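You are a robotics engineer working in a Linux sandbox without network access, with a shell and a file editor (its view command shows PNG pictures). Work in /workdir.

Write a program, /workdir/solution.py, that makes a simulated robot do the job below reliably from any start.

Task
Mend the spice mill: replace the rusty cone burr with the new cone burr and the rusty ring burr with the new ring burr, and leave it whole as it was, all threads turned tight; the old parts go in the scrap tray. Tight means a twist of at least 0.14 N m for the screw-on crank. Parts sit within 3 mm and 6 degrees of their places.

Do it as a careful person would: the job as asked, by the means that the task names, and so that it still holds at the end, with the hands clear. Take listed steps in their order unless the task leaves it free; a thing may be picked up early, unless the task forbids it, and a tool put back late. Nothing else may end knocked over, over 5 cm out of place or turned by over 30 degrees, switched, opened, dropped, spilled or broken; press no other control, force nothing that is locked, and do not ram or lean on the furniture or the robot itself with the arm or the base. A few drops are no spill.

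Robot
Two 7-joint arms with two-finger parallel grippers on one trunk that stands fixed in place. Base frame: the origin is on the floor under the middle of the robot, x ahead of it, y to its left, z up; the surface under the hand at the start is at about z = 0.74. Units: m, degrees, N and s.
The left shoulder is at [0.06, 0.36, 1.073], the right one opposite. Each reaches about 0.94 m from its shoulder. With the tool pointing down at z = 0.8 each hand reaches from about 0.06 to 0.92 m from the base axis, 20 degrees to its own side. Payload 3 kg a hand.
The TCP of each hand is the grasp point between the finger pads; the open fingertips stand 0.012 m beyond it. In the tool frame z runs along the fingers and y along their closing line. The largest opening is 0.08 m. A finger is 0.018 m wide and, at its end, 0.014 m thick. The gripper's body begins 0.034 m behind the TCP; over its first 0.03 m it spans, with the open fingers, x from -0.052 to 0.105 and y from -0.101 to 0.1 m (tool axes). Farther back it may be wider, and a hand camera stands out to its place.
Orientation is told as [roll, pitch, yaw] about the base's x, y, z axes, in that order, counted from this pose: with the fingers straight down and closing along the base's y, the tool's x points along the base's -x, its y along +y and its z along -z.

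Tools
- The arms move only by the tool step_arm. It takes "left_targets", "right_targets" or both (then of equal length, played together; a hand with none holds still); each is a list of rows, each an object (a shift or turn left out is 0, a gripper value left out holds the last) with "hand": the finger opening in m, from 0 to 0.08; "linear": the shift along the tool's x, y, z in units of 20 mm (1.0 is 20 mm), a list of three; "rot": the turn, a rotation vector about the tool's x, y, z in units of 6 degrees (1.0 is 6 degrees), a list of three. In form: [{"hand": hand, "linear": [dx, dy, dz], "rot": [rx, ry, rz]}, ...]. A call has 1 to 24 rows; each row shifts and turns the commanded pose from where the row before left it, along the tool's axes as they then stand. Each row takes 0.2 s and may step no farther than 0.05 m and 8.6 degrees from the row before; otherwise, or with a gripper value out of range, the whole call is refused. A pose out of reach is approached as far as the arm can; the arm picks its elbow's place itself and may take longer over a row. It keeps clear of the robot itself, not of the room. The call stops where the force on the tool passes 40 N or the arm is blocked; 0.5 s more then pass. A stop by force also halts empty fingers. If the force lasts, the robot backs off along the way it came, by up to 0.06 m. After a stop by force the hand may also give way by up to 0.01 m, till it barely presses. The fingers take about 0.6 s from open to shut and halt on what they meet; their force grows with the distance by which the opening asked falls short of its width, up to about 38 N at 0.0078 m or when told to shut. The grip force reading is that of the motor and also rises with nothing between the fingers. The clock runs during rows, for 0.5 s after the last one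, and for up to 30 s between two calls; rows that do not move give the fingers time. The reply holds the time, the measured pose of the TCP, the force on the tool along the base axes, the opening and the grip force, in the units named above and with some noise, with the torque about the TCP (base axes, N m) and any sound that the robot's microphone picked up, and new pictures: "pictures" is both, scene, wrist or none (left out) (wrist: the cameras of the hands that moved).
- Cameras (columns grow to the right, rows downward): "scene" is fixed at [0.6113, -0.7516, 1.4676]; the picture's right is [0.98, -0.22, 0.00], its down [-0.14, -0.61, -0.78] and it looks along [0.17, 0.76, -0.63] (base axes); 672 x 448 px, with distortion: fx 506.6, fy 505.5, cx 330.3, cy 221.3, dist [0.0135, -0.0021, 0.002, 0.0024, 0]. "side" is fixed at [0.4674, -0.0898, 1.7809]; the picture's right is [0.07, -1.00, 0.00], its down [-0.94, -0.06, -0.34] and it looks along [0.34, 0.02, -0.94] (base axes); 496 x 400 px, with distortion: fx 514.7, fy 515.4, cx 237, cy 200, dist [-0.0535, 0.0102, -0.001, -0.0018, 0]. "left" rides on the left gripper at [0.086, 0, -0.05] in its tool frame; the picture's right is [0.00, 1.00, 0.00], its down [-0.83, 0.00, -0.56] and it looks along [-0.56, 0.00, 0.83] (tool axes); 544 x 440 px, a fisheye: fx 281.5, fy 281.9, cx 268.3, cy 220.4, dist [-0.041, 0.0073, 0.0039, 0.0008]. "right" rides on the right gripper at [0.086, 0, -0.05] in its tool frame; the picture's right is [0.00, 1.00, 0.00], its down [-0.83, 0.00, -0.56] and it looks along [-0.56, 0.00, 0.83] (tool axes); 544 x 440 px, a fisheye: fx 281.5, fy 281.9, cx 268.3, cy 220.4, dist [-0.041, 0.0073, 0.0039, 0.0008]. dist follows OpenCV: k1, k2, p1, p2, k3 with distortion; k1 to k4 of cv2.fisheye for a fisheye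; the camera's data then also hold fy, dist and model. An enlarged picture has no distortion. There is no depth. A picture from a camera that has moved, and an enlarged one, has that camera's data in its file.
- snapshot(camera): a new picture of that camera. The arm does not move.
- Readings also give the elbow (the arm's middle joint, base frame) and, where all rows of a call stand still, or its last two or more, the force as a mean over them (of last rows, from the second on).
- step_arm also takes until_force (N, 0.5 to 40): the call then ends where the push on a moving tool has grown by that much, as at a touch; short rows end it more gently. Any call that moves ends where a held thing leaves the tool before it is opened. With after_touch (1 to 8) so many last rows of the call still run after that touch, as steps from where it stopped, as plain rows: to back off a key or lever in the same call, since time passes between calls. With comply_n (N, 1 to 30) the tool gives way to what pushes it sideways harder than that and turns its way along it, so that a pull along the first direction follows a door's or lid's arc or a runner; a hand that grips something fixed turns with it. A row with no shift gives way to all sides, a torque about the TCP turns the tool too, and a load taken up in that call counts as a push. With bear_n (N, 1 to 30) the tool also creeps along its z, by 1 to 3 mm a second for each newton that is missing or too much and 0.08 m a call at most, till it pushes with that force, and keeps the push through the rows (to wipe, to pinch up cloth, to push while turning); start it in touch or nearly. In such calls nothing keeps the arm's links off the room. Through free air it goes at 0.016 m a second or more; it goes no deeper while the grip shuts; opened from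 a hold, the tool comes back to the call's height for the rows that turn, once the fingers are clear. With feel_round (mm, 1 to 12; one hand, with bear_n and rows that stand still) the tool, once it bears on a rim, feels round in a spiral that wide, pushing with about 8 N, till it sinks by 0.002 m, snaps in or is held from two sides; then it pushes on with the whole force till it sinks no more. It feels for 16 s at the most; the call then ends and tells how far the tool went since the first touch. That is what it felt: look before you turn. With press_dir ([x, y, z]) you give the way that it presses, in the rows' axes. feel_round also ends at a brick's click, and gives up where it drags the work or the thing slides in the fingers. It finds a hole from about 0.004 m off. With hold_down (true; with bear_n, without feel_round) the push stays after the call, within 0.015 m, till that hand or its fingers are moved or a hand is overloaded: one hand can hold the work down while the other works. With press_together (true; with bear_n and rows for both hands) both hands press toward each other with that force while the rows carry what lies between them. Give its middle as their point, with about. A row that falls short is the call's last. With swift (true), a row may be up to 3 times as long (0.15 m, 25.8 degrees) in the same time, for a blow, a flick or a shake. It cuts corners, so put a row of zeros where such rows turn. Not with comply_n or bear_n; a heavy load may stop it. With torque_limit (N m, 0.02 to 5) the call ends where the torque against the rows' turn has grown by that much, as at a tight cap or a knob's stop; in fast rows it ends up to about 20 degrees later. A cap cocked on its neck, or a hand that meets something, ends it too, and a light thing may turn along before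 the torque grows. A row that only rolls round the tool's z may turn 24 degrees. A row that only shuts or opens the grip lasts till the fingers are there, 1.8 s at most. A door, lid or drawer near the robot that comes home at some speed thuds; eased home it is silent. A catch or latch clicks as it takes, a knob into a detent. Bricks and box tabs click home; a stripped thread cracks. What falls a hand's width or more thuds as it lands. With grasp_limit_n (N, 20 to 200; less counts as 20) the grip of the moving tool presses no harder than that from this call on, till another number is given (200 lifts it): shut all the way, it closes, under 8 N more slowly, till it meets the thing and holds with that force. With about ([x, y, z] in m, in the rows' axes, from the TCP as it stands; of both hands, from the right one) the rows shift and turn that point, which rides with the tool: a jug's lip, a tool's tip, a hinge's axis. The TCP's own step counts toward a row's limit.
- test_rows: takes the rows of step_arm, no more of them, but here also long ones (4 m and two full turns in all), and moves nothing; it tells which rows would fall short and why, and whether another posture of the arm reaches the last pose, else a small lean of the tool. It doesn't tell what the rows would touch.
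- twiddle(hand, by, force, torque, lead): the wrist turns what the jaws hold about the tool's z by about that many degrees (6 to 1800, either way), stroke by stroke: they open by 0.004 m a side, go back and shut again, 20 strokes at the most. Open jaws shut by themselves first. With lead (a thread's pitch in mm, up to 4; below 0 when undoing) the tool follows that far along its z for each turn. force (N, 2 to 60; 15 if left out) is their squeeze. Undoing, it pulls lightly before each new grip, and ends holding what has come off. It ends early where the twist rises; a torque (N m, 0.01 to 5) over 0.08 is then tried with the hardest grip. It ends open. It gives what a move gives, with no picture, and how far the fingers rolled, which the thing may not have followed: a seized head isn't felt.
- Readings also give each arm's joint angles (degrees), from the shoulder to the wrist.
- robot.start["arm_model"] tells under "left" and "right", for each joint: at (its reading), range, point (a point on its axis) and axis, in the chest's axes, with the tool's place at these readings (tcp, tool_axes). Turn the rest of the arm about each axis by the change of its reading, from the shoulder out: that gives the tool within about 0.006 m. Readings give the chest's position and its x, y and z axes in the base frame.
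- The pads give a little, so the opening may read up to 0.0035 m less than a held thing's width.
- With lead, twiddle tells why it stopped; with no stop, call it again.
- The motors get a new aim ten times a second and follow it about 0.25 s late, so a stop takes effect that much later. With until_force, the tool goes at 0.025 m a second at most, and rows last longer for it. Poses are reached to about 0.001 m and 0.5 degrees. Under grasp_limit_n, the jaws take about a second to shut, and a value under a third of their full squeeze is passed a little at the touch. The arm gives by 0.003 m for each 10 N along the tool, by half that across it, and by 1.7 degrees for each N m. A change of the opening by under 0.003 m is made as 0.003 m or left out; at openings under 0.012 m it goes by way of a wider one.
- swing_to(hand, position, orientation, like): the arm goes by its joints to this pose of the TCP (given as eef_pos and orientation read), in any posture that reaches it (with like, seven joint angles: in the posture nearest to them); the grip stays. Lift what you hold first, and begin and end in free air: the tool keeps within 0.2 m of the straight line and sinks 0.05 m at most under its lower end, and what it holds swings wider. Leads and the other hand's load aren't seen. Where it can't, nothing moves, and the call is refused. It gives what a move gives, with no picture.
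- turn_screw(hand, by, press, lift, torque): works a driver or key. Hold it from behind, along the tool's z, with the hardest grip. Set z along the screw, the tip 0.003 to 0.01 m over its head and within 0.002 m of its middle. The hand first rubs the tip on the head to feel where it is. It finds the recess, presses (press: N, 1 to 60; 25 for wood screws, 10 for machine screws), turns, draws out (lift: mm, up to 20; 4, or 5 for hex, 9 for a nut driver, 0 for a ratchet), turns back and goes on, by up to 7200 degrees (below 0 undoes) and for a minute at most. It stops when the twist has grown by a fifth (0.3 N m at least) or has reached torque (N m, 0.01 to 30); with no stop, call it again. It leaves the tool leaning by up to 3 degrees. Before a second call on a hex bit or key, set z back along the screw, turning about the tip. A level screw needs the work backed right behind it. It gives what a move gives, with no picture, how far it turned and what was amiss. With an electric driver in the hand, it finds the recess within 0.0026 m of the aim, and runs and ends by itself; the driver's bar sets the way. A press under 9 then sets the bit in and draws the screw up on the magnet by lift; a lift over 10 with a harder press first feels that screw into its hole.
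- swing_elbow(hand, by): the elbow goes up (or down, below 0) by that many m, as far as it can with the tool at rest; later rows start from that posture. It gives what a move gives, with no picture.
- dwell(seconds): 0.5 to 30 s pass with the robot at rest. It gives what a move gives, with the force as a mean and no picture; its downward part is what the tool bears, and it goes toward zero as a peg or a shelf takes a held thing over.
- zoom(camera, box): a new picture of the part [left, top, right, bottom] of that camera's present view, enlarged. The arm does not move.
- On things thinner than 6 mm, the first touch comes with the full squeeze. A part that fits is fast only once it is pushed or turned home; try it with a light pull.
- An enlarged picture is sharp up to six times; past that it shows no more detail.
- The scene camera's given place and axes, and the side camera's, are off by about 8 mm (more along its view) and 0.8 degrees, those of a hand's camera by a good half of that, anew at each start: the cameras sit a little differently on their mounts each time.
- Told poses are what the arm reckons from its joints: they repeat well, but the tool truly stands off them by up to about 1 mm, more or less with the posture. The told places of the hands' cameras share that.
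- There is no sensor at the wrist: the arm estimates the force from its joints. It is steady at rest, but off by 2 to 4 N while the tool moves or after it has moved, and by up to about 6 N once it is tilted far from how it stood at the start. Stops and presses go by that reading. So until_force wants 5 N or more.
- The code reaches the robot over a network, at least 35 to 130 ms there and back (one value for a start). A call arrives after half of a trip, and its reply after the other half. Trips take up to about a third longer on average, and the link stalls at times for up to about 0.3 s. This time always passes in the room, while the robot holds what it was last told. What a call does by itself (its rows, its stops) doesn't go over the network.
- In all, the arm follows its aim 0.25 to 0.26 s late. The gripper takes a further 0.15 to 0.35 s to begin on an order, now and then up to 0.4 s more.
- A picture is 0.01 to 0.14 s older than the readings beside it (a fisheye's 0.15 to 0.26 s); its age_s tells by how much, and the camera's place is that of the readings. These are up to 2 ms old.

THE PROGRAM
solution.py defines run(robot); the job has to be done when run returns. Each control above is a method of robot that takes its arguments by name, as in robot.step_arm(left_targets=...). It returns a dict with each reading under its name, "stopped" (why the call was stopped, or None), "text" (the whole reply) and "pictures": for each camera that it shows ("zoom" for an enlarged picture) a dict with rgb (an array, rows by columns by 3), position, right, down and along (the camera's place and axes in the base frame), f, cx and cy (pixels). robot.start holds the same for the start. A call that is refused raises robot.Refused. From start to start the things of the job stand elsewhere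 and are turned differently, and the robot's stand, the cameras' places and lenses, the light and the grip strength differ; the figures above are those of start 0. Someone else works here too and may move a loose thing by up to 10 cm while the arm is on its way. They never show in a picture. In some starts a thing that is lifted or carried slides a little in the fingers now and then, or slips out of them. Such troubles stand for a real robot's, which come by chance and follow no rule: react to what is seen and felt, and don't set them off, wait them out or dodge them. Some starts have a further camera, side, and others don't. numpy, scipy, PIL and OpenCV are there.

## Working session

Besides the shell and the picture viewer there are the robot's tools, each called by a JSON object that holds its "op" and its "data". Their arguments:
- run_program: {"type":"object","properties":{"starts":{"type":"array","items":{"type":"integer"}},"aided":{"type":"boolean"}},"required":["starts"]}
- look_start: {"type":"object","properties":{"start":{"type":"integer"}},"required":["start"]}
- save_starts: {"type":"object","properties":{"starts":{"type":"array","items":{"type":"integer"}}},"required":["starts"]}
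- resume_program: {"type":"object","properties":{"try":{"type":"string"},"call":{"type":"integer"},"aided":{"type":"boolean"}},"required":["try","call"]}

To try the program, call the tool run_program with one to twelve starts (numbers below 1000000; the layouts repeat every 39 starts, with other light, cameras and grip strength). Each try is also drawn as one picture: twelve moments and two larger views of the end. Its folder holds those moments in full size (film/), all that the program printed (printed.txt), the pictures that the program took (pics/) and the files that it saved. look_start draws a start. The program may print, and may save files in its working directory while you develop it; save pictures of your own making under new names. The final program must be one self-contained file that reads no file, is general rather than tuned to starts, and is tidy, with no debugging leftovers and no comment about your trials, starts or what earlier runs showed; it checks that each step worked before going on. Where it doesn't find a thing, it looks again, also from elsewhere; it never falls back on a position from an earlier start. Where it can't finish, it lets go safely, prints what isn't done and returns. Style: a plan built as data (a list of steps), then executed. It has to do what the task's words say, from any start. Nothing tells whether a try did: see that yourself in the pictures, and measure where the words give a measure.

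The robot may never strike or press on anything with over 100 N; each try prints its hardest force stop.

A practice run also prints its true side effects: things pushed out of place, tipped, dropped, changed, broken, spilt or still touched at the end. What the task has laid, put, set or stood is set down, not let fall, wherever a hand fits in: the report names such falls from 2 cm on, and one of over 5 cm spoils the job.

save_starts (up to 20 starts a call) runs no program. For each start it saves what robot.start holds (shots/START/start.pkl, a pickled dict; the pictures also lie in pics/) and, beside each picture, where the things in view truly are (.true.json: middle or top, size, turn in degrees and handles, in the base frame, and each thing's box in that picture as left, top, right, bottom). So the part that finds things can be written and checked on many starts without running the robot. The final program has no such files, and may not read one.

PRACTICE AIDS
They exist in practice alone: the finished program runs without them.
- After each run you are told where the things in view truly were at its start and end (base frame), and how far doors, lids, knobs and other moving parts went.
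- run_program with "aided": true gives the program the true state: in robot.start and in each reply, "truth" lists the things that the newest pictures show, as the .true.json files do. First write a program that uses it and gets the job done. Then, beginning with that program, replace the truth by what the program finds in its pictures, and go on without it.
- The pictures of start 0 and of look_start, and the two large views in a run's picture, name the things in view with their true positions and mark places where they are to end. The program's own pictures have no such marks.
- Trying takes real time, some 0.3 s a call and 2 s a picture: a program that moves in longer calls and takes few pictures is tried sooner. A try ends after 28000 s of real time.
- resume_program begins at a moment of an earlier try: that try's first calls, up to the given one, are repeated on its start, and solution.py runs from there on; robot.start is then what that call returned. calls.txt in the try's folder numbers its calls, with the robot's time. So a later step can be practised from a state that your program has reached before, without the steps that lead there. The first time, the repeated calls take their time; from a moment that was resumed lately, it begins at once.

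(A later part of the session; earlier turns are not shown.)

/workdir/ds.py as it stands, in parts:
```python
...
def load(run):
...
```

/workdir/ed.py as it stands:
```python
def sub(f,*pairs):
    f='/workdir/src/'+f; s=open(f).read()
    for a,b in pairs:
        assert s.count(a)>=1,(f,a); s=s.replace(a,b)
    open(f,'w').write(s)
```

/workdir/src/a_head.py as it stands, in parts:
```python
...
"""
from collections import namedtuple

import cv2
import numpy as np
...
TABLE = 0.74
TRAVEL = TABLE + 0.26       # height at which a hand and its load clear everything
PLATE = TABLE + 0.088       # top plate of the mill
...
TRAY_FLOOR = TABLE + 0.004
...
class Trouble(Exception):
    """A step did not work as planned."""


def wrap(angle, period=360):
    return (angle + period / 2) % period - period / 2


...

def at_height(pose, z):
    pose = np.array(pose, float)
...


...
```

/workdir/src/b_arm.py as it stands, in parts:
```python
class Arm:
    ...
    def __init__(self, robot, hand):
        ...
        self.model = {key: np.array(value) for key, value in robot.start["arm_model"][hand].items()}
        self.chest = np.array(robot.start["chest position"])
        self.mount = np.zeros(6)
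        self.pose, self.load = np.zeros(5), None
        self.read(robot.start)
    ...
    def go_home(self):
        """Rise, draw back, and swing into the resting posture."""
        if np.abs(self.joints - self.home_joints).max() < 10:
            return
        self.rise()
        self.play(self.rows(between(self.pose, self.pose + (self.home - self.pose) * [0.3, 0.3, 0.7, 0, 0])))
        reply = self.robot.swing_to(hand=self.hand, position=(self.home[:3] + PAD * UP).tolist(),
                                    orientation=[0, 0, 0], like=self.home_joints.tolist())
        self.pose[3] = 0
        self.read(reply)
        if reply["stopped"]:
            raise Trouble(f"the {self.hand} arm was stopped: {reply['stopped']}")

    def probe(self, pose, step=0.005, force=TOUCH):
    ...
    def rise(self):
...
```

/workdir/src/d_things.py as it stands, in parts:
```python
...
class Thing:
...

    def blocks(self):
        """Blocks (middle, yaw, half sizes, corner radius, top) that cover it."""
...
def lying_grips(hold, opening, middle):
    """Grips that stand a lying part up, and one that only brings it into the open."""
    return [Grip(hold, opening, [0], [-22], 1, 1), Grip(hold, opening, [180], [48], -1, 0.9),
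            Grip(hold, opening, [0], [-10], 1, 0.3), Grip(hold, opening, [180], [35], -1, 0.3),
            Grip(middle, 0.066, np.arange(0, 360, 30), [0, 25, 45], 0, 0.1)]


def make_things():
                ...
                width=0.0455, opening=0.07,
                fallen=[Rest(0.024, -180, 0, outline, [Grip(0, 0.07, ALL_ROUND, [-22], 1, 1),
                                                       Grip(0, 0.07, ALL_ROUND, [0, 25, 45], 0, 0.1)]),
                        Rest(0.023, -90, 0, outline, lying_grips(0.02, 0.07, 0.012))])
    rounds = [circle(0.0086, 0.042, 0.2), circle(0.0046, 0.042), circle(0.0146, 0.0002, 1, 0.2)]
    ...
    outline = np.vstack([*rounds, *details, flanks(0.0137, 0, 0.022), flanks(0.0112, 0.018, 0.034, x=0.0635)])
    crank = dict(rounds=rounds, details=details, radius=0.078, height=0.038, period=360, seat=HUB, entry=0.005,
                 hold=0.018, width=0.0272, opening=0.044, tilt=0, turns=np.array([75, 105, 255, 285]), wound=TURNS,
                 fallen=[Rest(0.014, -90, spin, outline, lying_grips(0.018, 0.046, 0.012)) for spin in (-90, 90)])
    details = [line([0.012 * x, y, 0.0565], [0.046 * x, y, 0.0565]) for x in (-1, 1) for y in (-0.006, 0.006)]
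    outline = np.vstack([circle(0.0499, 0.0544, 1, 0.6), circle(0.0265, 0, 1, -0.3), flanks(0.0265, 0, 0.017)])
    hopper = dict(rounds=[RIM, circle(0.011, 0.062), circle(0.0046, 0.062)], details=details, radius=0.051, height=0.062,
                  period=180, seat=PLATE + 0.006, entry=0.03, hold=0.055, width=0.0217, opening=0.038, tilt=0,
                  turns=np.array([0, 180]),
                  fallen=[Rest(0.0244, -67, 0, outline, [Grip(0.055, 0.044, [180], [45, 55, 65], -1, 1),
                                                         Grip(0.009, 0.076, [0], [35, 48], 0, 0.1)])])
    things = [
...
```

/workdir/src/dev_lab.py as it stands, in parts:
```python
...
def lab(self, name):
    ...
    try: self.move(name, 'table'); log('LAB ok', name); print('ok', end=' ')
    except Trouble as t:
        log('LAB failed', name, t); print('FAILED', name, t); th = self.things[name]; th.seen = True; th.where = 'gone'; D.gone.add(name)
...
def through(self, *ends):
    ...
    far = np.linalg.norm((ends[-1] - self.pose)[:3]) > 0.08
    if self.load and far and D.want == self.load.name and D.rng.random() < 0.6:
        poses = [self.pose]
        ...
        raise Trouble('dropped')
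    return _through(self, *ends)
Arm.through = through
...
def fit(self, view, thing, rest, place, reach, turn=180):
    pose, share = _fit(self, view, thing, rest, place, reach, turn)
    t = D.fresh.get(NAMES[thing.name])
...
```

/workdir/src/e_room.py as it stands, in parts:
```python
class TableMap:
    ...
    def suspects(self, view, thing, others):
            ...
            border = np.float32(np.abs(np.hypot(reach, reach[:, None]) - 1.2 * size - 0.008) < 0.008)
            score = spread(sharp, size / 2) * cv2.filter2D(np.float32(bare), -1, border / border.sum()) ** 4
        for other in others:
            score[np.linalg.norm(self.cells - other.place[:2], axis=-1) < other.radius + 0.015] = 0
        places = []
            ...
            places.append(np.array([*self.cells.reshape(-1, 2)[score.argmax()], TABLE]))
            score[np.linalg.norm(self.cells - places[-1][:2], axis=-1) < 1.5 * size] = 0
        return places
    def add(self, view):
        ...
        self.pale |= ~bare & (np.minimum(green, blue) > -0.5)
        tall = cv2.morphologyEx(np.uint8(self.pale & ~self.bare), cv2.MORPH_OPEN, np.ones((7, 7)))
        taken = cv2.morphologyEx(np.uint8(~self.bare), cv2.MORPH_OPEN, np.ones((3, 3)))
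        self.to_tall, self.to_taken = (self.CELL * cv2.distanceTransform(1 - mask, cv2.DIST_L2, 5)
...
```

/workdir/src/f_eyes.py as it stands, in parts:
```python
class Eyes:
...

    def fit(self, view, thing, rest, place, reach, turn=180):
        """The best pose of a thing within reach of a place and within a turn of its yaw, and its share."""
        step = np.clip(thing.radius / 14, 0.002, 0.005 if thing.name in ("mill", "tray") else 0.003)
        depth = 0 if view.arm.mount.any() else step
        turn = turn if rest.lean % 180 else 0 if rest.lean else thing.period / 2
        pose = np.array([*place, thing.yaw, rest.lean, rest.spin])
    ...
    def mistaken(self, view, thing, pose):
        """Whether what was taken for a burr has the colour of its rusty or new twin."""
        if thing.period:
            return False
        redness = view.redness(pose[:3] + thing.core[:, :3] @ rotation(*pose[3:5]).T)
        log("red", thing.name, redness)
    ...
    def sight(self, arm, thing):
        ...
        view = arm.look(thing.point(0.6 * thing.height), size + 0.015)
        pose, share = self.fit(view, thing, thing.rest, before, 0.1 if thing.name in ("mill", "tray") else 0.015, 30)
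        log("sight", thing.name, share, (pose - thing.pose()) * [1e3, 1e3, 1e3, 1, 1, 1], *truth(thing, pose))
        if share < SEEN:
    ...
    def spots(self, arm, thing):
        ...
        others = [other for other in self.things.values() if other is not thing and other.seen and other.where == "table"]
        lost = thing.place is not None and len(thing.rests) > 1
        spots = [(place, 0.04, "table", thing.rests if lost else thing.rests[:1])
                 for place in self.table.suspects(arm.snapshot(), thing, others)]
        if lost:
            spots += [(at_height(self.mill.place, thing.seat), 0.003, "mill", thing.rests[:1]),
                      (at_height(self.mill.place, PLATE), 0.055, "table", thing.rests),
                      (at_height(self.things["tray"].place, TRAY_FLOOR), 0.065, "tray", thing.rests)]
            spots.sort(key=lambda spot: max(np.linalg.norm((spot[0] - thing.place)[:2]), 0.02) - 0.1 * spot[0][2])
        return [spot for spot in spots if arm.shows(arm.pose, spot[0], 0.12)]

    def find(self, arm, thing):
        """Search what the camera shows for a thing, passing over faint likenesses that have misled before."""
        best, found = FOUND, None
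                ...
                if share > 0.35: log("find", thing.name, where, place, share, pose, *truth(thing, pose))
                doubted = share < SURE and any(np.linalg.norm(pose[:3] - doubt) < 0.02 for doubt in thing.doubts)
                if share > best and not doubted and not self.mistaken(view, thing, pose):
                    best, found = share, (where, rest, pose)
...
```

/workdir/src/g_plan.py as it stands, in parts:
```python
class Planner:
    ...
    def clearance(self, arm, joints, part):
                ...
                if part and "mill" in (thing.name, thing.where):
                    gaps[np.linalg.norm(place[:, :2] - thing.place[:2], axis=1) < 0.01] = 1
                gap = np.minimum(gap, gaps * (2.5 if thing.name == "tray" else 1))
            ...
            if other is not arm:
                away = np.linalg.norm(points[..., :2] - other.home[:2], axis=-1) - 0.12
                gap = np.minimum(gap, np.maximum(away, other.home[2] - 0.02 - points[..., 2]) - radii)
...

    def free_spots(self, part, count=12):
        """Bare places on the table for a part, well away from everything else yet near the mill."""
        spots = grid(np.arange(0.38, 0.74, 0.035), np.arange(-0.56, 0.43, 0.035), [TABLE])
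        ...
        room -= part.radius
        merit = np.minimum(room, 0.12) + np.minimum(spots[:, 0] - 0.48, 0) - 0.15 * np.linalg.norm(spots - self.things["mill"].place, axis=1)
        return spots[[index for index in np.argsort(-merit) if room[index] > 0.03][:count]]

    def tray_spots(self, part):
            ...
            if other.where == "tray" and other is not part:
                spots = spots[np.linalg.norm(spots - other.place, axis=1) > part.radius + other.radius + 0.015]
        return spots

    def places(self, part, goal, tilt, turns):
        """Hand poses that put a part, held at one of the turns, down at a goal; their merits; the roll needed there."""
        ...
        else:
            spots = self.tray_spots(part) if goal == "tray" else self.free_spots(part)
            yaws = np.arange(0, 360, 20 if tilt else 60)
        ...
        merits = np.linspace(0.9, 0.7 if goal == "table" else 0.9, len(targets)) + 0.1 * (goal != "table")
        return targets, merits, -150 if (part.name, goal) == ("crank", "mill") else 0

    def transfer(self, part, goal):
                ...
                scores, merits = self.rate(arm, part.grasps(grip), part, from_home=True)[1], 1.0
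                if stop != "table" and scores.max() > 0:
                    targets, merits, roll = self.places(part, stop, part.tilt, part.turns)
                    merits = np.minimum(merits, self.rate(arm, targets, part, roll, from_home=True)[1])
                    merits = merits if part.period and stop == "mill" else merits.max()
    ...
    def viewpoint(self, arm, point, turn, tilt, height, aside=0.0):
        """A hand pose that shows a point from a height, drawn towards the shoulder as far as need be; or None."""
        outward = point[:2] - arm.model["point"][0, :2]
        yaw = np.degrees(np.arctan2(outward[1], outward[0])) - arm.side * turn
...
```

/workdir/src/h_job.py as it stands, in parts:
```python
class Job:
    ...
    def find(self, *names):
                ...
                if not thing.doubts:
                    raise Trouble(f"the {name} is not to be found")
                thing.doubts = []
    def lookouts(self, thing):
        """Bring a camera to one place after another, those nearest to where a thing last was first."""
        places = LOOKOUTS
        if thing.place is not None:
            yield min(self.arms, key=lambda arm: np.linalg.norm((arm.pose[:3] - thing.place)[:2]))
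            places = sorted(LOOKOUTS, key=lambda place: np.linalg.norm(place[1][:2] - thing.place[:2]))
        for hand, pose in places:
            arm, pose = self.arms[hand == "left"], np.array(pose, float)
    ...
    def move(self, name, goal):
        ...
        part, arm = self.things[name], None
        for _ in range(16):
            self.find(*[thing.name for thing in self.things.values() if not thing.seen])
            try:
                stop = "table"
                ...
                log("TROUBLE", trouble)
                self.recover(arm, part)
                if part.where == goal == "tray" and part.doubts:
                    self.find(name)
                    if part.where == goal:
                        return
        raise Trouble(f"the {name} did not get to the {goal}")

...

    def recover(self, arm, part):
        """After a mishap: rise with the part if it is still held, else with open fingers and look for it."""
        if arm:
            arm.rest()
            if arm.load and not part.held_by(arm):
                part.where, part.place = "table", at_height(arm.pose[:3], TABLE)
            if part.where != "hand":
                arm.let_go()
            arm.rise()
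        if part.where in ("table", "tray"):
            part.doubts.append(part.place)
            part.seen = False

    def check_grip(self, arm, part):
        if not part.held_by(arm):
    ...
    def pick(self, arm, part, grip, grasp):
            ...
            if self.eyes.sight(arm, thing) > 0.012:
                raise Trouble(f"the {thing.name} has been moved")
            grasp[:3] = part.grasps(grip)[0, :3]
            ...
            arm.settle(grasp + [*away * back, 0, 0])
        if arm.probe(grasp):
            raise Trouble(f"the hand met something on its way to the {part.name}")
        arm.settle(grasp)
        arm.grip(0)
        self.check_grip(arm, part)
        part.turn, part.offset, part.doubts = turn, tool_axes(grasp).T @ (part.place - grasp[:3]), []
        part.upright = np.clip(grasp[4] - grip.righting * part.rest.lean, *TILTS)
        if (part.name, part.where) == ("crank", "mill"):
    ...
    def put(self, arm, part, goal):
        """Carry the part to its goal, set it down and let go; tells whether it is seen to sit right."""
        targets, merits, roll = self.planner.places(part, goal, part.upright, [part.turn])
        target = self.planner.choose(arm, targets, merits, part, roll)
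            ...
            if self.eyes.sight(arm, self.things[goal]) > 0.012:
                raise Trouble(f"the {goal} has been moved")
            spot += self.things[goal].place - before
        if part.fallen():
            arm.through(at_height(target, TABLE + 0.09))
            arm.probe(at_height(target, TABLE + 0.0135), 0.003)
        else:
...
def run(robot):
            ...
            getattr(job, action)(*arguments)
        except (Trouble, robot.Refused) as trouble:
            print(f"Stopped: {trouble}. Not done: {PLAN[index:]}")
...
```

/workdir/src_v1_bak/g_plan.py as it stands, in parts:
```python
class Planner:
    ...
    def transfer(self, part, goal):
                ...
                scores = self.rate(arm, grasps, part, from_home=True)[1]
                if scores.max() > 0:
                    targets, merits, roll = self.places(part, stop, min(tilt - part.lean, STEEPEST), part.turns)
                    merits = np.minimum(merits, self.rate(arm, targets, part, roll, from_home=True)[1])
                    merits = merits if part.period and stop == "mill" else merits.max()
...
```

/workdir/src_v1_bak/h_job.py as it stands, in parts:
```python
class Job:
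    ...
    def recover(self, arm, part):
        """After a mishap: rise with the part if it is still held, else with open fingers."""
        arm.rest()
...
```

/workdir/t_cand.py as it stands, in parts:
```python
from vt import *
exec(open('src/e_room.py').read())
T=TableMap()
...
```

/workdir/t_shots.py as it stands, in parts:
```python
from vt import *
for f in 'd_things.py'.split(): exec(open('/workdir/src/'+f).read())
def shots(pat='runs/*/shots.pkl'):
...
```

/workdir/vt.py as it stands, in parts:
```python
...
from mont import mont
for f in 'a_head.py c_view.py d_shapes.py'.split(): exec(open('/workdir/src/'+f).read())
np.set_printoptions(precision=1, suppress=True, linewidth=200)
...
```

```bash
cd /workdir; cat > /tmp/e.py <<'EOF'
import sys; sys.path.insert(0,'/workdir')
from ed import sub
sub('a_head.py',
('''    """A step did not work as planned."""
''','''    """A step did not work as planned."""


class Moved(Trouble):
    """A thing was seen, but not quite where it was expected."""
'''),
('''def at_height(pose, z):''','''def apart(one, other):
    """Distance on the table between points or poses."""
    return np.linalg.norm(np.asarray(one)[..., :2] - np.asarray(other)[..., :2], axis=-1)


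def at_height(pose, z):'''))
sub('b_arm.py',
('''        """Rise, draw back, and swing into the resting posture."""
        if np.abs(self.joints - self.home_joints).max() < 10:
            return
        self.rise()
        self.play(self.rows(between(self.pose, self.pose + (self.home - self.pose) * [0.3, 0.3, 0.7, 0, 0])))
        reply = self.robot.swing_to(hand=self.hand, position=(self.home[:3] + PAD * UP).tolist(),
                                    orientation=[0, 0, 0], like=self.home_joints.tolist())
        self.pose[3] = 0
        self.read(reply)
        if reply["stopped"]:
            raise Trouble(f"the {self.hand} arm was stopped: {reply['stopped']}")
''','''        """Rise, draw back until there is a way to swing into the resting posture, and swing."""
        for _ in range(6):
            if np.abs(self.joints - self.home_joints).max() < 10:
                return
            self.rise()
            self.play(self.rows(between(self.pose, self.pose + (self.home - self.pose) * [0.3, 0.3, 0.7, 0.3, 0.3])))
            with suppress(self.robot.Refused):
                reply = self.robot.swing_to(hand=self.hand, position=(self.home[:3] + PAD * UP).tolist(),
                                            orientation=[0, 0, 0], like=self.home_joints.tolist())
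                self.pose[3] = 0
                self.read(reply)
                if not reply["stopped"]:
                    return
        if apart(self.pose, self.home) > 0.1:
            raise Trouble(f"the {self.hand} arm cannot get out of the way")
'''),
('''        self.chest = np.array(robot.start["chest position"])
''','''        self.chest = np.array(robot.start["chest position"])
        self.shoulder = self.chest + self.model["point"][0]
'''))
sub('a_head.py',('from collections import namedtuple\n','from collections import namedtuple\nfrom contextlib import suppress\n'))
sub('d_things.py',
('''    def blocks(self):''','''    def righted(self, grip, tilt):
        """The tilt of the hand that puts it down, if it was taken at the given one."""
        return np.clip(tilt - grip.righting * self.rest.lean, *TILTS)

    def blocks(self):'''),
('''    """Grips that stand a lying part up, and one that only brings it into the open."""
    return [Grip(hold, opening, [0], [-22], 1, 1), Grip(hold, opening, [180], [48], -1, 0.9),
            Grip(hold, opening, [0], [-10], 1, 0.3), Grip(hold, opening, [180], [35], -1, 0.3),
            Grip(middle, 0.066, np.arange(0, 360, 30), [0, 25, 45], 0, 0.1)]
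''','''    """Grips that stand a lying part up, and others that only bring it into the open."""
    return [Grip(hold, opening, [0], [-22], 1, 1), Grip(hold, opening, [180], [48], -1, 0.9),
            Grip(middle, 0.066, [0, 90, 180, 270], [0, 25, 45], 0, 0.15), Grip(middle, 0.066, ALL_ROUND, [0, 45], 0, 0.03)]


def upended(height, outline, hold, opening, turns=ALL_ROUND, lean=-180):
    """The rest of a part on its head, from which it is first laid on its side."""
    return Rest(height, lean, 0, outline, [Grip(hold, opening, turns, [-22], 1, 1), Grip(hold, opening, turns, [0, 45], 0, 0.1)])
'''),
('''                fallen=[Rest(0.024, -180, 0, outline, [Grip(0, 0.07, ALL_ROUND, [-22], 1, 1),
                                                       Grip(0, 0.07, ALL_ROUND, [0, 25, 45], 0, 0.1)]),
                        Rest(0.023, -90, 0, outline, lying_grips(0.02, 0.07, 0.012))])''',
'''                fallen=[upended(0.024, outline, 0.002, 0.07), Rest(0.023, -90, 0, outline, lying_grips(0.02, 0.07, 0.012))])'''),
('''                 fallen=[Rest(0.014, -90, spin, outline, lying_grips(0.018, 0.046, 0.012)) for spin in (-90, 90)])''',
'''                 fallen=[*(Rest(0.014, -90, spin, outline, lying_grips(0.018, 0.046, 0.012)) for spin in (-90, 90)),
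                         upended(0.0243, underside, 0.006, 0.046, [0, 180], -169)])'''),
('''    crank = dict(''','''    underside = np.vstack([circle(0.014, 0, 0, -1), circle(0.0038, 0, 0, -1), flanks(0.0112, 0.018, 0.034, x=0.0635),
                           *(line([0.015, y, 0], [0.06, y, 0]) for y in (-0.0067, 0.0067))])
    crank = dict('''),
('''circle(0.0265, 0, 1, -0.3), flanks(0.0265, 0, 0.017)])
''','''circle(0.0265, 0, 1, -0.3), flanks(0.0265, 0, 0.017)])
    grips = [Grip(0.055, 0.044, [180], [tilt], -1, worth) for tilt, worth in ((62, 1), (50, 0.5))]
'''),
('''                  fallen=[Rest(0.0244, -67, 0, outline, [Grip(0.055, 0.044, [180], [45, 55, 65], -1, 1),
                                                         Grip(0.009, 0.076, [0], [35, 48], 0, 0.1)])])''',
'''                  fallen=[Rest(0.0244, -67, 0, outline, [*grips, Grip(0.009, 0.076, [0], [35, 48], 0, 0.1)]),
                          upended(0.062, np.vstack([circle(0.0499, 0.0544, 0, -1), circle(0.0265, 0, 0, -1)]), 0.005, 0.076)])'''))
sub('e_room.py',
('''            score = spread(sharp, size / 2) * cv2.filter2D(np.float32(bare), -1, border / border.sum()) ** 4
''','''            score = spread(sharp, size / 2) * cv2.filter2D(np.float32(bare), -1, border / border.sum()) ** 4
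            score *= self.to_tall > 0
'''),
('np.linalg.norm(self.cells - other.place[:2], axis=-1)','apart(self.cells, other.place)'),
('np.linalg.norm(self.cells - places[-1][:2], axis=-1)','apart(self.cells, places[-1])'))
sub('f_eyes.py',
('''    def fit(self, view, thing, rest, place, reach, turn=180):
        """The best pose of a thing within reach of a place and within a turn of its yaw, and its share."""''',
'''    def fit(self, view, thing, rest, place, reach):
        """The best pose of a thing within reach of a place, and its share."""'''),
("turn = turn if rest.lean % 180 else 0 if rest.lean else thing.period / 2","turn = 180 if rest.lean % 180 else 0 if rest.lean else thing.period / 2"),
('''        pose, share = self.fit(view, thing, thing.rest, before, 0.1 if thing.name in ("mill", "tray") else 0.015, 30)
''','''        reach = 0.1 if thing.name in ("mill", "tray") else 0.028 if thing.fallen() else 0.015
        pose, share = self.fit(view, thing, thing.rest, before, reach)
'''),
('''        lost = thing.place is not None and len(thing.rests) > 1
        spots = [(place, 0.04, "table", thing.rests if lost else thing.rests[:1])
                 for place in self.table.suspects(arm.snapshot(), thing, others)]
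        if lost:
            spots += [(at_height(self.mill.place, thing.seat), 0.003, "mill", thing.rests[:1]),
                      (at_height(self.mill.place, PLATE), 0.055, "table", thing.rests),
                      (at_height(self.things["tray"].place, TRAY_FLOOR), 0.065, "tray", thing.rests)]
            spots.sort(key=lambda spot: max(np.linalg.norm((spot[0] - thing.place)[:2]), 0.02) - 0.1 * spot[0][2])
''','''        lost = thing.place is not None and len(thing.rests) > 1
        spots = [(place, 0.04, "table", thing.rests if lost else thing.rests[:1])
                 for place in self.table.suspects(arm.snapshot(), thing, others)]
        if lost:
            raised_spots = [(at_height(self.mill.place, thing.seat), 0.003, "mill", thing.rests[:1]),
                            (at_height(self.mill.place, PLATE), 0.055, "table", thing.rests),
                            (at_height(self.things["tray"].place, TRAY_FLOOR), 0.065, "tray", thing.rests)]
            spots += [spot for spot in raised_spots if apart(spot[0], thing.place) < 0.2]
            if all(apart(thing.place, other.place) > other.radius for other in others):
                spots.append((at_height(thing.place, TABLE), 0.04, "table", thing.rests))
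            spots.sort(key=lambda spot: max(apart(spot[0], thing.place), 0.02) - 0.1 * spot[0][2])
'''),
('''                doubted = share < SURE and any(np.linalg.norm(pose[:3] - doubt) < 0.02 for doubt in thing.doubts)
                if share > best and not doubted and not self.mistaken(view, thing, pose):''',
'''                share -= 0.15 * sum(apart(pose, doubt) < 0.02 for doubt in thing.doubts)
                if share > best and not self.mistaken(view, thing, pose):'''),
('''passing over faint likenesses that have misled before."""''','''with less trust in places that have misled before."""'''),
('''        """Whether what was taken for a burr has the colour of its rusty or new twin."""
        if thing.period:
            return False
''','''        """Whether a likeness is print on the leaflet, or a burr in the colour of its rusty or new twin."""
        if thing.period:
            return len(thing.rests) > 1 and self.table.lookup(self.table.to_tall, pose) == 0
        if self.table.lookup(self.table.to_tall, pose) == 0:
            return True
'''))
sub('g_plan.py',
('gaps[np.linalg.norm(place[:, :2] - thing.place[:2], axis=1) < 0.01] = 1','gaps[apart(place, thing.place) < 0.01] = 1'),
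('away = np.linalg.norm(points[..., :2] - other.home[:2], axis=-1) - 0.12','away = apart(points, other.home) - 0.12'),
('''    def free_spots(self, part, count=12):
        """Bare places on the table for a part, well away from everything else yet near the mill."""''',
'''    def free_spots(self, arm, part, count=12):
        """Bare places on the table for a part, well away from everything else yet near the mill and the arm."""'''),
('''        merit = np.minimum(room, 0.12) + np.minimum(spots[:, 0] - 0.48, 0) - 0.15 * np.linalg.norm(spots - self.things["mill"].place, axis=1)
''','''        merit = np.minimum(room, 0.12) - 0.15 * apart(spots, self.things["mill"].place)
        merit += np.minimum(spots[:, 0] - 0.48, 0) + np.minimum(0.64 - apart(spots, arm.shoulder), 0)
'''),
('spots[np.linalg.norm(spots - other.place, axis=1) >','spots[apart(spots, other.place) >'),
('def places(self, part, goal, tilt, turns):','def places(self, arm, part, goal, tilt, turns):'),
('self.free_spots(part)','self.free_spots(arm, part)'),
('''        return targets, merits, -150''','''        if part.fallen():
            merits *= (2 + np.cos(np.radians(targets[:, 3] - turns[0]))) / 3    # its top towards the robot
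        return targets, merits, -150'''),
('''                if stop != "table" and scores.max() > 0:
                    targets, merits, roll = self.places(part, stop, part.tilt, part.turns)
''','''                if scores.max() > 0:
                    targets, merits, roll = self.places(arm, part, stop, part.righted(grip, grip.tilts[0]), grip.turns)
'''),
('''        outward = point[:2] - arm.model["point"][0, :2]''','''        outward = (point - arm.shoulder)[:2]'''))
sub('h_job.py',
('''        """Bring a camera to one place after another, those nearest to where a thing last was first."""
        places = LOOKOUTS
        if thing.place is not None:
            yield min(self.arms, key=lambda arm: np.linalg.norm((arm.pose[:3] - thing.place)[:2]))
            places = sorted(LOOKOUTS, key=lambda place: np.linalg.norm(place[1][:2] - thing.place[:2]))
''','''        """Bring a camera to one place after another, beginning with where a thing last was."""
        places = LOOKOUTS
        if thing.place is not None:
            places = sorted(LOOKOUTS, key=lambda place: apart(place[1], thing.place))
            arm = min(self.arms, key=lambda arm: apart(arm.pose, thing.place))
            for turn, tilt in (0, 0), (90, 25):
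                pose = self.planner.viewpoint(arm, thing.place, turn, tilt, TRAVEL + 0.03)
                if pose is not None:
                    arm.travel(pose)
                    yield arm
'''),
('''        for _ in range(16):
            self.find(*[thing.name for thing in self.things.values() if not thing.seen])
''','''        for _ in range(20):
            self.find(*[thing.name for thing in self.things.values() if not thing.seen])
            if part.where == goal == "tray":
                return
'''),
('''                self.recover(arm, part)
                if part.where == goal == "tray" and part.doubts:
                    self.find(name)
                    if part.where == goal:
                        return
''','''                if part.where in ("table", "tray") and not isinstance(trouble, Moved):
                    part.doubts.append(part.place)
                    part.seen = False
                if arm:
                    self.recover(arm, part)
'''),
('''        if arm:
            arm.rest()
            if arm.load and not part.held_by(arm):
                part.where, part.place = "table", at_height(arm.pose[:3], TABLE)
            if part.where != "hand":
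                arm.let_go()
            arm.rise()
        if part.where in ("table", "tray"):
            part.doubts.append(part.place)
            part.seen = False
''','''        arm.rest()
        if arm.load and not part.held_by(arm):
            part.where, part.place, part.seen = "table", at_height(arm.pose[:3], TABLE), False
        if part.where != "hand":
            arm.let_go()
        arm.rise()
'''),
('''rise with the part if it is still held, else with open fingers and look for it."""''','''rise with the part if it is still held, else with open fingers."""'''),
('raise Trouble(f"the {thing.name} has been moved")','raise Moved(f"the {thing.name} has been moved")'),
('raise Trouble(f"the {goal} has been moved")','raise Moved(f"the {goal} has been moved")'),
('''        if arm.probe(grasp):
            raise Trouble(f"the hand met something on its way to the {part.name}")
        arm.settle(grasp)
''','''        if not arm.probe(grasp):
            arm.settle(grasp)
        elif not part.fallen() or np.linalg.norm((arm.pose - grasp)[:3]) > 0.016:
            raise Trouble(f"the hand met something on its way to the {part.name}")
'''),
('part.upright = np.clip(grasp[4] - grip.righting * part.rest.lean, *TILTS)','part.upright = part.righted(grip, grasp[4])'),
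('self.planner.places(part, goal,','self.planner.places(arm, part, goal,'))
EOF
python3 /tmp/e.py; grep -n "def mistaken" -A12 src/f_eyes.py
```

```text
28:    def mistaken(self, view, thing, pose):
29-        """Whether a likeness is print on the leaflet, or a burr in the colour of its rusty or new twin."""
30-        if thing.period:
31-            return len(thing.rests) > 1 and self.table.lookup(self.table.to_tall, pose) == 0
32-        if self.table.lookup(self.table.to_tall, pose) == 0:
33-            return True
34-        redness = view.redness(pose[:3] + thing.core[:, :3] @ rotation(*pose[3:5]).T)
35-        log("red", thing.name, redness)
36-        return redness < 0.2 if thing.name.startswith("rusty") else redness > 0.33
37-
38-    def note(self, thing, pose):
39-        thing.place, thing.yaw, thing.seen = pose[:3], pose[3], True
40-        if thing is self.mill:
```

```bash
cd /workdir; cat > /tmp/e.py <<'EOF'
import sys; sys.path.insert(0,'/workdir')
from ed import sub
sub('f_eyes.py',
('''        if thing.period:
            return len(thing.rests) > 1 and self.table.lookup(self.table.to_tall, pose) == 0
        if self.table.lookup(self.table.to_tall, pose) == 0:
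            return True
''','''        if len(thing.rests) > 1 and self.table.lookup(self.table.to_tall, pose) == 0:
            return True
        if thing.period:
            return False
'''))
sub('e_room.py',
('''        tall = cv2.morphologyEx(np.uint8(self.pale & ~self.bare), cv2.MORPH_OPEN, np.ones((7, 7)))
''','''        _, patches = cv2.connectedComponents(cv2.morphologyEx(np.uint8(self.pale & ~self.bare), cv2.MORPH_OPEN, np.ones((7, 7))))
        tall = np.uint8((patches > 0) & (np.bincount(patches.ravel())[patches] * self.CELL ** 2 > 0.06 ** 2))
'''))
sub('a_head.py',('''class Moved(Trouble):''','''class Hopeless(Exception):
    """Trying again would not help."""


class Moved(Trouble):'''))
sub('h_job.py',
('raise Trouble(f"the {name} is not to be found")','raise Hopeless(f"the {name} is not to be found")'),
('''            self.find(*[thing.name for thing in self.things.values() if not thing.seen])
            if part.where == goal == "tray":
                return
            try:
''','''            try:
                if arm:
                    self.clear_hand(arm, part)
                self.find(*[thing.name for thing in self.things.values() if not thing.seen])
                if part.where == goal == "tray":
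                    return
'''),
('''                if arm:
                    self.recover(arm, part)
''',''),
('def recover(self, arm, part):','def clear_hand(self, arm, part):'),
('"""After a mishap: rise with','"""Rise with'),
('raise Trouble(f"the {name} did not get to the {goal}")','raise Hopeless(f"the {name} did not get to the {goal}")'),
('except (Trouble, robot.Refused) as trouble:','except (Trouble, Hopeless, robot.Refused) as trouble:'))
s=open('/workdir/src/dev_lab.py').read()
s=s.replace("except Trouble as t:","except Hopeless as t:")
a=s.index("    if self.load and far"); b=s.index("    return _through(self, *ends)")
s=s[:a]+'''    if self.load and far and D.want == self.load.name and self.pose[2] > TRAVEL - 0.01 and self.load.rest.lean == 0:
        _through(self, *ends)
        p = self.pose.copy(); p[2] = TABLE + D.rng.uniform(0.09, 0.22)
        if self.load.tilt: p[4] = D.rng.uniform(-28, 10) if D.rng.random() < 0.7 else 45
        else: p[4] = D.rng.uniform(35, 60)
        _through(self, p)
        self.play([{'hand': self.width + 0.008}, {}, {}]); self.grip(0); D.want = None
        log('DROP', self.load.name, self.pose)
        raise Trouble('dropped')
'''+s[b:]
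s=s.replace("def fit(self, view, thing, rest, place, reach, turn=180):","def fit(self, view, thing, rest, place, reach):").replace("_fit(self, view, thing, rest, place, reach, turn)","_fit(self, view, thing, rest, place, reach)")
s=s.replace("* 3\n","* 2\n",1)
open('/workdir/src/dev_lab.py','w').write(s)
EOF
python3 /tmp/e.py; ./mk dev_lab.py; head -12 src/dev_lab.py
```

```text
1227 ../solution.py
import pickle
LAB = ['new cone', 'new ring', 'crank', 'hopper'] * 2
PLAN[7:-1] = [("lab", name) for name in LAB]
def lab(self, name):
    D.want = name; log('=====', name)
    try: self.move(name, 'table'); log('LAB ok', name); print('ok', end=' ')
    except Hopeless as t:
        log('LAB failed', name, t); print('FAILED', name, t); th = self.things[name]; th.seen = True; th.where = 'gone'; D.gone.add(name)
def lab2(self, name):
    if name not in D.gone: lab(self, name)
Job.lab = lab2; D.want = None; D.gone = set(); D.shots = []
_print = print
```

{"op": "run_program", "data": {"starts": [13,16,18,4], "aided": true}}

```text
start 13: the program ran to its end; ended at 3728 s after 1722 calls; force stops 0; side effects: none; picture: runs/029_start13/film.png
truly, at the start (base frame, m): spice mill middle [0.565, -0.054, 0.824], turned -77.0 degrees; new cone burr middle [0.754, -0.163, 0.761], turned 54.0 degrees; new ring burr middle [0.719, -0.008, 0.752], turned 93.0 degrees; hopper middle [0.568, -0.053, 0.865], turned -77.0 degrees; screw-on crank middle [0.598, -0.046, 0.915], turned -77.0 degrees; rusty cone burr middle [0.568, -0.053, 0.849], turned -77.0 degrees; rusty ring burr middle [0.568, -0.053, 0.84], turned -77.0 degrees; scrap top [0.675, 0.27, 0.744], turned -90.0 degrees; scrap tray middle [0.675, 0.27, 0.752], turned -90.0 degrees
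truly, at the end (base frame, m): spice mill middle [0.565, -0.054, 0.824], turned -77.0 degrees; new cone burr middle [0.558, -0.271, 0.751], turned 160.0 degrees; new ring burr middle [0.625, 0.104, 0.752], turned 20.0 degrees; hopper middle [0.485, -0.525, 0.771], turned 0.0 degrees; screw-on crank middle [0.689, -0.356, 0.759], turned 15.0 degrees; rusty cone burr middle [0.568, -0.053, 0.849], turned -77.0 degrees; rusty ring burr middle [0.568, -0.053, 0.84], turned -77.0 degrees; scrap top [0.675, 0.27, 0.744], turned -90.0 degrees; scrap tray middle [0.675, 0.27, 0.752], turned -90.0 degrees
FAILED new cone the new cone did not get to the table
ok ok ok ok ok ok The mill is mended.

start 16: the program ran to its end; ended at 3641 s after 1671 calls; force stops 0; side effects: cm hopper was dropped, not set down; cm cone was dropped, not set down; cm crank was dropped, not set down; picture: runs/029_start16/film.png
truly, at the start (base frame, m): spice mill middle [0.511, -0.013, 0.824], turned -40.0 degrees; new cone burr middle [0.65, -0.063, 0.761], turned -1.0 degrees; new ring burr middle [0.59, -0.229, 0.752], turned -141.0 degrees; hopper middle [0.513, -0.011, 0.865], turned -40.0 degrees; screw-on crank middle [0.533, 0.013, 0.915], turned -40.0 degrees; rusty cone burr middle [0.513, -0.011, 0.849], turned -40.0 degrees; rusty ring burr middle [0.513, -0.011, 0.84], turned -40.0 degrees; scrap top [0.625, 0.22, 0.744], turned -90.0 degrees; scrap tray middle [0.625, 0.22, 0.752], turned -90.0 degrees
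truly, at the end (base frame, m): spice mill middle [0.494, -0.01, 0.824], turned -49.0 degrees; new cone burr middle [0.529, -0.244, 0.751], turned 111.0 degrees; new ring burr middle [0.697, -0.209, 0.763], turned -51.0 degrees; hopper middle [0.7, 0.422, 0.771], turned 1.0 degrees; screw-on crank middle [0.704, -0.413, 0.759], turned -165.0 degrees; rusty cone burr middle [0.495, -0.008, 0.849], turned -49.0 degrees; rusty ring burr middle [0.495, -0.007, 0.84], turned -49.0 degrees; scrap top [0.625, 0.22, 0.744], turned -90.0 degrees; scrap tray middle [0.625, 0.22, 0.752], turned -90.0 degrees
FAILED new cone the new cone did not get to the table
FAILED new ring the new ring did not get to the table
ok FAILED hopper the hopper did not get to the table
ok The mill is mended.

start 18: the program ran to its end; ended at 3250 s after 1517 calls; force stops 17, the hardest at 70 N; side effects: cm crank is still touched; cm cone was dropped, not set down; cm hopper was dropped, not set down; cm crank was dropped, not set down; picture: runs/029_start18/film.png
truly, at the start (base frame, m): spice mill middle [0.464, 0.031, 0.824], turned -87.0 degrees; new cone burr middle [0.591, -0.096, 0.761], turned 33.0 degrees; new ring burr middle [0.579, -0.226, 0.752], turned -25.0 degrees; hopper middle [0.467, 0.031, 0.865], turned -87.0 degrees; screw-on crank middle [0.498, 0.033, 0.915], turned -87.0 degrees; rusty cone burr middle [0.467, 0.031, 0.849], turned -87.0 degrees; rusty ring burr middle [0.467, 0.031, 0.84], turned -87.0 degrees; scrap top [0.575, 0.27, 0.744], turned -90.0 degrees; scrap tray middle [0.575, 0.27, 0.752], turned -90.0 degrees
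truly, at the end (base frame, m): spice mill middle [0.464, 0.031, 0.824], turned -87.0 degrees; new cone burr middle [0.678, -0.136, 0.761], turned 14.0 degrees; new ring burr middle [0.59, 0.139, 0.752], turned -112.0 degrees; hopper middle [0.652, -0.398, 0.771], turned -161.0 degrees; screw-on crank middle [0.668, -0.17, 0.801], turned -165.0 degrees; rusty cone burr middle [0.467, 0.031, 0.849], turned -87.0 degrees; rusty ring burr middle [0.467, 0.031, 0.84], turned -87.0 degrees; scrap top [0.575, 0.27, 0.744], turned -90.0 degrees; leaflet middle [0.93, 0.035, 0.873], turned -101.0 degrees; scrap tray middle [0.575, 0.27, 0.752], turned -90.0 degrees
ok ok ok FAILED hopper the hopper is not to be found
FAILED new cone the new cone did not get to the table
ok FAILED crank the crank did not get to the table
Stopped: the right arm was stopped: stopped in row 2 (right hand): the force on the tool passed its limit at 46 N (the readings are from after the stop); the commanded pose is now the measured one. Not done: [('withdraw',)]
The hands could not be taken away: the right arm was stopped: stopped in row 10 (right hand): the force on the tool passed its limit at 40 N (the readings are from after the stop); the commanded pose is now the measured one.

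start 4: the program ran to its end; ended at 3198 s after 1267 calls; force stops 0; side effects: none; picture: runs/029_start4/film.png
truly, at the start (base frame, m): spice mill middle [0.65, 0.034, 0.824], turned -108.0 degrees; new cone burr middle [0.73, -0.144, 0.761], turned 123.0 degrees; new ring burr middle [0.766, -0.256, 0.752], turned 110.0 degrees; hopper middle [0.653, 0.033, 0.865], turned -108.0 degrees; screw-on crank middle [0.682, 0.024, 0.915], turned -108.0 degrees; rusty cone burr middle [0.653, 0.033, 0.849], turned -108.0 degrees; rusty ring burr middle [0.653, 0.033, 0.84], turned -108.0 degrees; scrap top [0.725, 0.27, 0.744], turned -90.0 degrees
truly, at the end (base frame, m): spice mill middle [0.65, 0.034, 0.824], turned -108.0 degrees; new cone burr middle [0.167, -0.044, 0.057], turned -103.0 degrees; new ring burr middle [0.539, -0.603, 0.763], turned -69.0 degrees; hopper middle [0.555, -0.245, 0.771], turned 0.0 degrees; screw-on crank middle [0.447, -0.277, 0.753], turned 100.0 degrees; rusty cone burr middle [0.653, 0.033, 0.849], turned -108.0 degrees; rusty ring burr middle [0.653, 0.033, 0.84], turned -108.0 degrees; scrap top [0.725, 0.27, 0.744], turned -90.0 degrees
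FAILED new cone the new cone is not to be found
FAILED new ring the new ring did not get to the table
FAILED crank the crank did not get to the table
ok ok The mill is mended.
```

```bash
cd /workdir; cat > lg.sh <<'EOF'
#!/bin/bash
# lg.sh run from to : compact log
grep -v "^\[[0-9]* #[0-9]*\] \(red\|rim\|stroke\|inhand\|touch\|settled\|calibrate\|pull\)" runs/$1/log.txt | sed 's/  */ /g; s/\[ /[/g; s/ \]/]/g' | awk -v a=${2:-0} -v b=${3:-99999} '{t=substr($1,2)+0} t>=a && t<=b' | cut -c1-${4:-170}
EOF
chmod +x lg.sh; ./lg.sh 029_start13 280 560
```

```text
[285 #177] sight hopper 0.77 [-0.149 0.177 0. 0.69 0. 0.] err [-1.149 0.177 0.] tilt 0
[288 #178] ===== new cone
[288 #178] transfer new cone right [0.752 -0.162 0.777 -120. 45.] 0 1 table
[296 #181] sight new cone 0.76 [0.715 0.104 0. 0. 0. 0.] err [-1.389 1.01 0.] tilt 0
[299 #184] sight new cone 0.8 [-0.266 0. 0. 0. 0. 0.] err [-1.655 1.01 0.] tilt 0
[308 #189] put new cone table [0.66 -0.21 0.777 -20. 45.]
[319 #193] DROP new cone [0.661 -0.209 0.85 -20.3 -8.5]
[319 #193] TROUBLE dropped
[326 #200] find new cone mill [0.567 -0.053 0.828] 0.41 [0.567 -0.052 0.828 0. 0. 0.] truth [0.558, -0.271, 0.751] 99 160.0
[326 #201] find new cone table [0.567 -0.053 0.828] 0.46 [0.511 -0.078 0.842 -167.407 -98. 0.] truth [0.558, -0.271, 0.751] 99 160.0
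[353 #207] find new cone table [0.658 -0.112 0.74] 0.36 [0.645 -0.081 0.754 11.354 -98. 0.] truth [0.558, -0.271, 0.751] 99 160.0
[353 #208] find new cone table [0.562 -0.256 0.74] 0.63 [0.551 -0.291 0.754 -104.16 -98. 0.] truth [0.558, -0.271, 0.751] 99 160.0
[353 #208] TROUBLE no arm can take the new cone
[376 #214] find new cone table [0.554 -0.256 0.74] 0.49 [0.551 -0.291 0.754 -104.085 -98. 0.] truth [0.558, -0.271, 0.751] 99 160.0
[385 #217] find new cone table [0.558 -0.256 0.74] 0.51 [0.552 -0.292 0.754 -103.827 -98. 0.] truth [0.558, -0.271, 0.751] 99 160.0
[385 #218] find new cone table [0.53 -0.144 0.74] 0.36 [0.515 -0.119 0.754 -166.946 -98. 0.] truth [0.558, -0.271, 0.751] 99 160.0
[405 #224] find new cone table [0.55 -0.256 0.74] 0.47 [0.551 -0.291 0.754 -104.198 -98. 0.] truth [0.558, -0.271, 0.751] 99 160.0
[422 #229] find new cone table [0.558 -0.256 0.74] 0.63 [0.558 -0.292 0.754 -100.395 -98. 0.] truth [0.558, -0.271, 0.751] 99 160.0
[422 #231] TROUBLE no arm can take the new cone
[443 #237] find new cone table [0.554 -0.256 0.74] 0.53 [0.552 -0.291 0.754 -103.94 -98. 0.] truth [0.558, -0.271, 0.751] 99 160.0
[457 #241] find new cone table [0.562 -0.256 0.74] 0.51 [0.552 -0.292 0.754 -103.87 -98. 0.] truth [0.558, -0.271, 0.751] 99 160.0
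[457 #242] find new cone table [0.53 -0.144 0.74] 0.44 [0.515 -0.118 0.754 -167.625 -98. 0.] truth [0.558, -0.271, 0.751] 99 160.0
[473 #246] find new cone table [0.562 -0.256 0.74] 0.47 [0.552 -0.292 0.754 -103.991 -98. 0.] truth [0.558, -0.271, 0.751] 99 160.0
[486 #250] find new cone table [0.558 -0.256 0.74] 0.63 [0.558 -0.292 0.754 -100.183 -98. 0.] truth [0.558, -0.271, 0.751] 99 160.0
[503 #255] find new cone table [0.546 -0.256 0.74] 0.44 [0.551 -0.291 0.754 -103.969 -98. 0.] truth [0.558, -0.271, 0.751] 99 160.0
[523 #263] find new cone table [0.562 -0.256 0.74] 0.63 [0.553 -0.29 0.754 -104.092 -98. 0.] truth [0.558, -0.271, 0.751] 99 160.0
```

```bash
cd /workdir; ls shots | tr '\n' ' '; cat > stub.py <<'EOF'
import json,glob,sys,time,pickle
import vt
for f in 'a_head.py b_arm.py c_view.py d_shapes.py d_things.py e_room.py f_eyes.py g_plan.py h_job.py'.split(): exec(open('/workdir/src/'+f).read())
np.set_printoptions(precision=3, suppress=True, linewidth=200)
def log(*a): pass
class Rb:
    def test_rows(s,**k): return {}
def home(a): a.joints=a.home_joints.copy(); a.pose=a.home.copy()
Arm.go_home=home
def make(s):
    rb=Rb(); rb.start=pickle.load(open(f'/workdir/shots/{s}/start.pkl','rb'))
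    T={}
    for f in glob.glob(f'/workdir/shots/{s}/pics/*.true.json'): T.update({t['name']:t for t in json.load(open(f))['things']})
    job=Job(rb)
    for a in job.arms: job.table.add(a.first_view); home(a)
    for n,t in job.things.items():
        p=vt.tpose(T,n)
        if p is None: p=np.array([*job.mill.place[:2],t.seat,0])
        t.place,t.yaw=p[:3],p[3]; t.built=t.yaw-job.mill.yaw; t.seen=True
    return job
EOF
cat > /tmp/t.py <<'EOF'
import sys; sys.path.insert(0,'/workdir')
from stub import *
job=make(13); T=job.things
T['crank'].where='table'; T['crank'].place=np.array([0.485,-0.525,TABLE]);T['hopper'].where='table'; T['hopper'].place=np.array([0.7,-0.42,TABLE])
c=T['new cone']; c.rest=c.rests[1]; c.place=np.array([0.551,-0.291,0.7545]); c.yaw=-104
for arm in job.arms:
  for g in c.rest.grips:
    G=c.grasps(g); w,s=job.planner.rate(arm,G,c,from_home=True); print(arm.hand,g.worth,G[0],s.round(2))
print(job.planner.transfer(c,'table'))
EOF
python3 /tmp/t.py; ./lg.sh 029_start13 0 290 | grep put
```

```text
0 1 10 11 12 13 14 15 16 17 18 19 2 3 4 5 6 7 8 9 right 1 [   0.559   -0.258    0.754 -104.     -22.   ] [-3.72]
right 0.9 [ 0.559 -0.258  0.754 76.    48.   ] [-0.25]
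right 0.15 [   0.556   -0.271    0.754 -104.       0.   ] [0.07 0.97 0.91 1.   1.   0.99 0.98 0.98 0.14 0.95 0.86 0.48]
right 0.03 [  0.556  -0.271   0.754 -89.      0.   ] [ 0.65  0.85  0.98  0.94  0.99  0.99  1.    0.85  0.99  0.56  0.98  0.43  0.97  0.02  0.97  0.16  0.96  0.35  0.95 -0.15  0.2   0.53 -3.73  0.97]
left 1 [   0.559   -0.258    0.754 -104.     -22.   ] [-0.47]
left 0.9 [ 0.559 -0.258  0.754 76.    48.   ] [-0.45]
left 0.15 [   0.556   -0.271    0.754 -104.       0.   ] [-31.02  -3.88 -31.02 -30.19 -30.19  -3.62 -30.77  -0.66  -0.39 -31.6   -0.9   -0.62]
left 0.03 [  0.556  -0.271   0.754 -89.      0.   ] [-30.89 -30.89 -30.61 -30.61 -30.33  -3.63 -30.07 -30.07 -30.35 -30.35 -30.63  -1.51 -30.9    0.02 -31.18  -3.73 -31.46   0.24 -31.72  -1.71 -31.44 -31.44 -31.16 -31.16]
(<stub.Arm object at 0x7f348828b8c0>, Grip(height=0.021, opening=0.066, turns=[0, 90, 180, 270], tilts=[0, 25, 45], righting=0, worth=0.15), array([   0.556,   -0.271,    0.754, -104.   ,   25.   ]), 'table')
[213 #133] put crank table [0.555 -0.35 0.758 0. 0.]
[266 #164] put hopper table [0.485 0.14 0.795 0. 0.]
```

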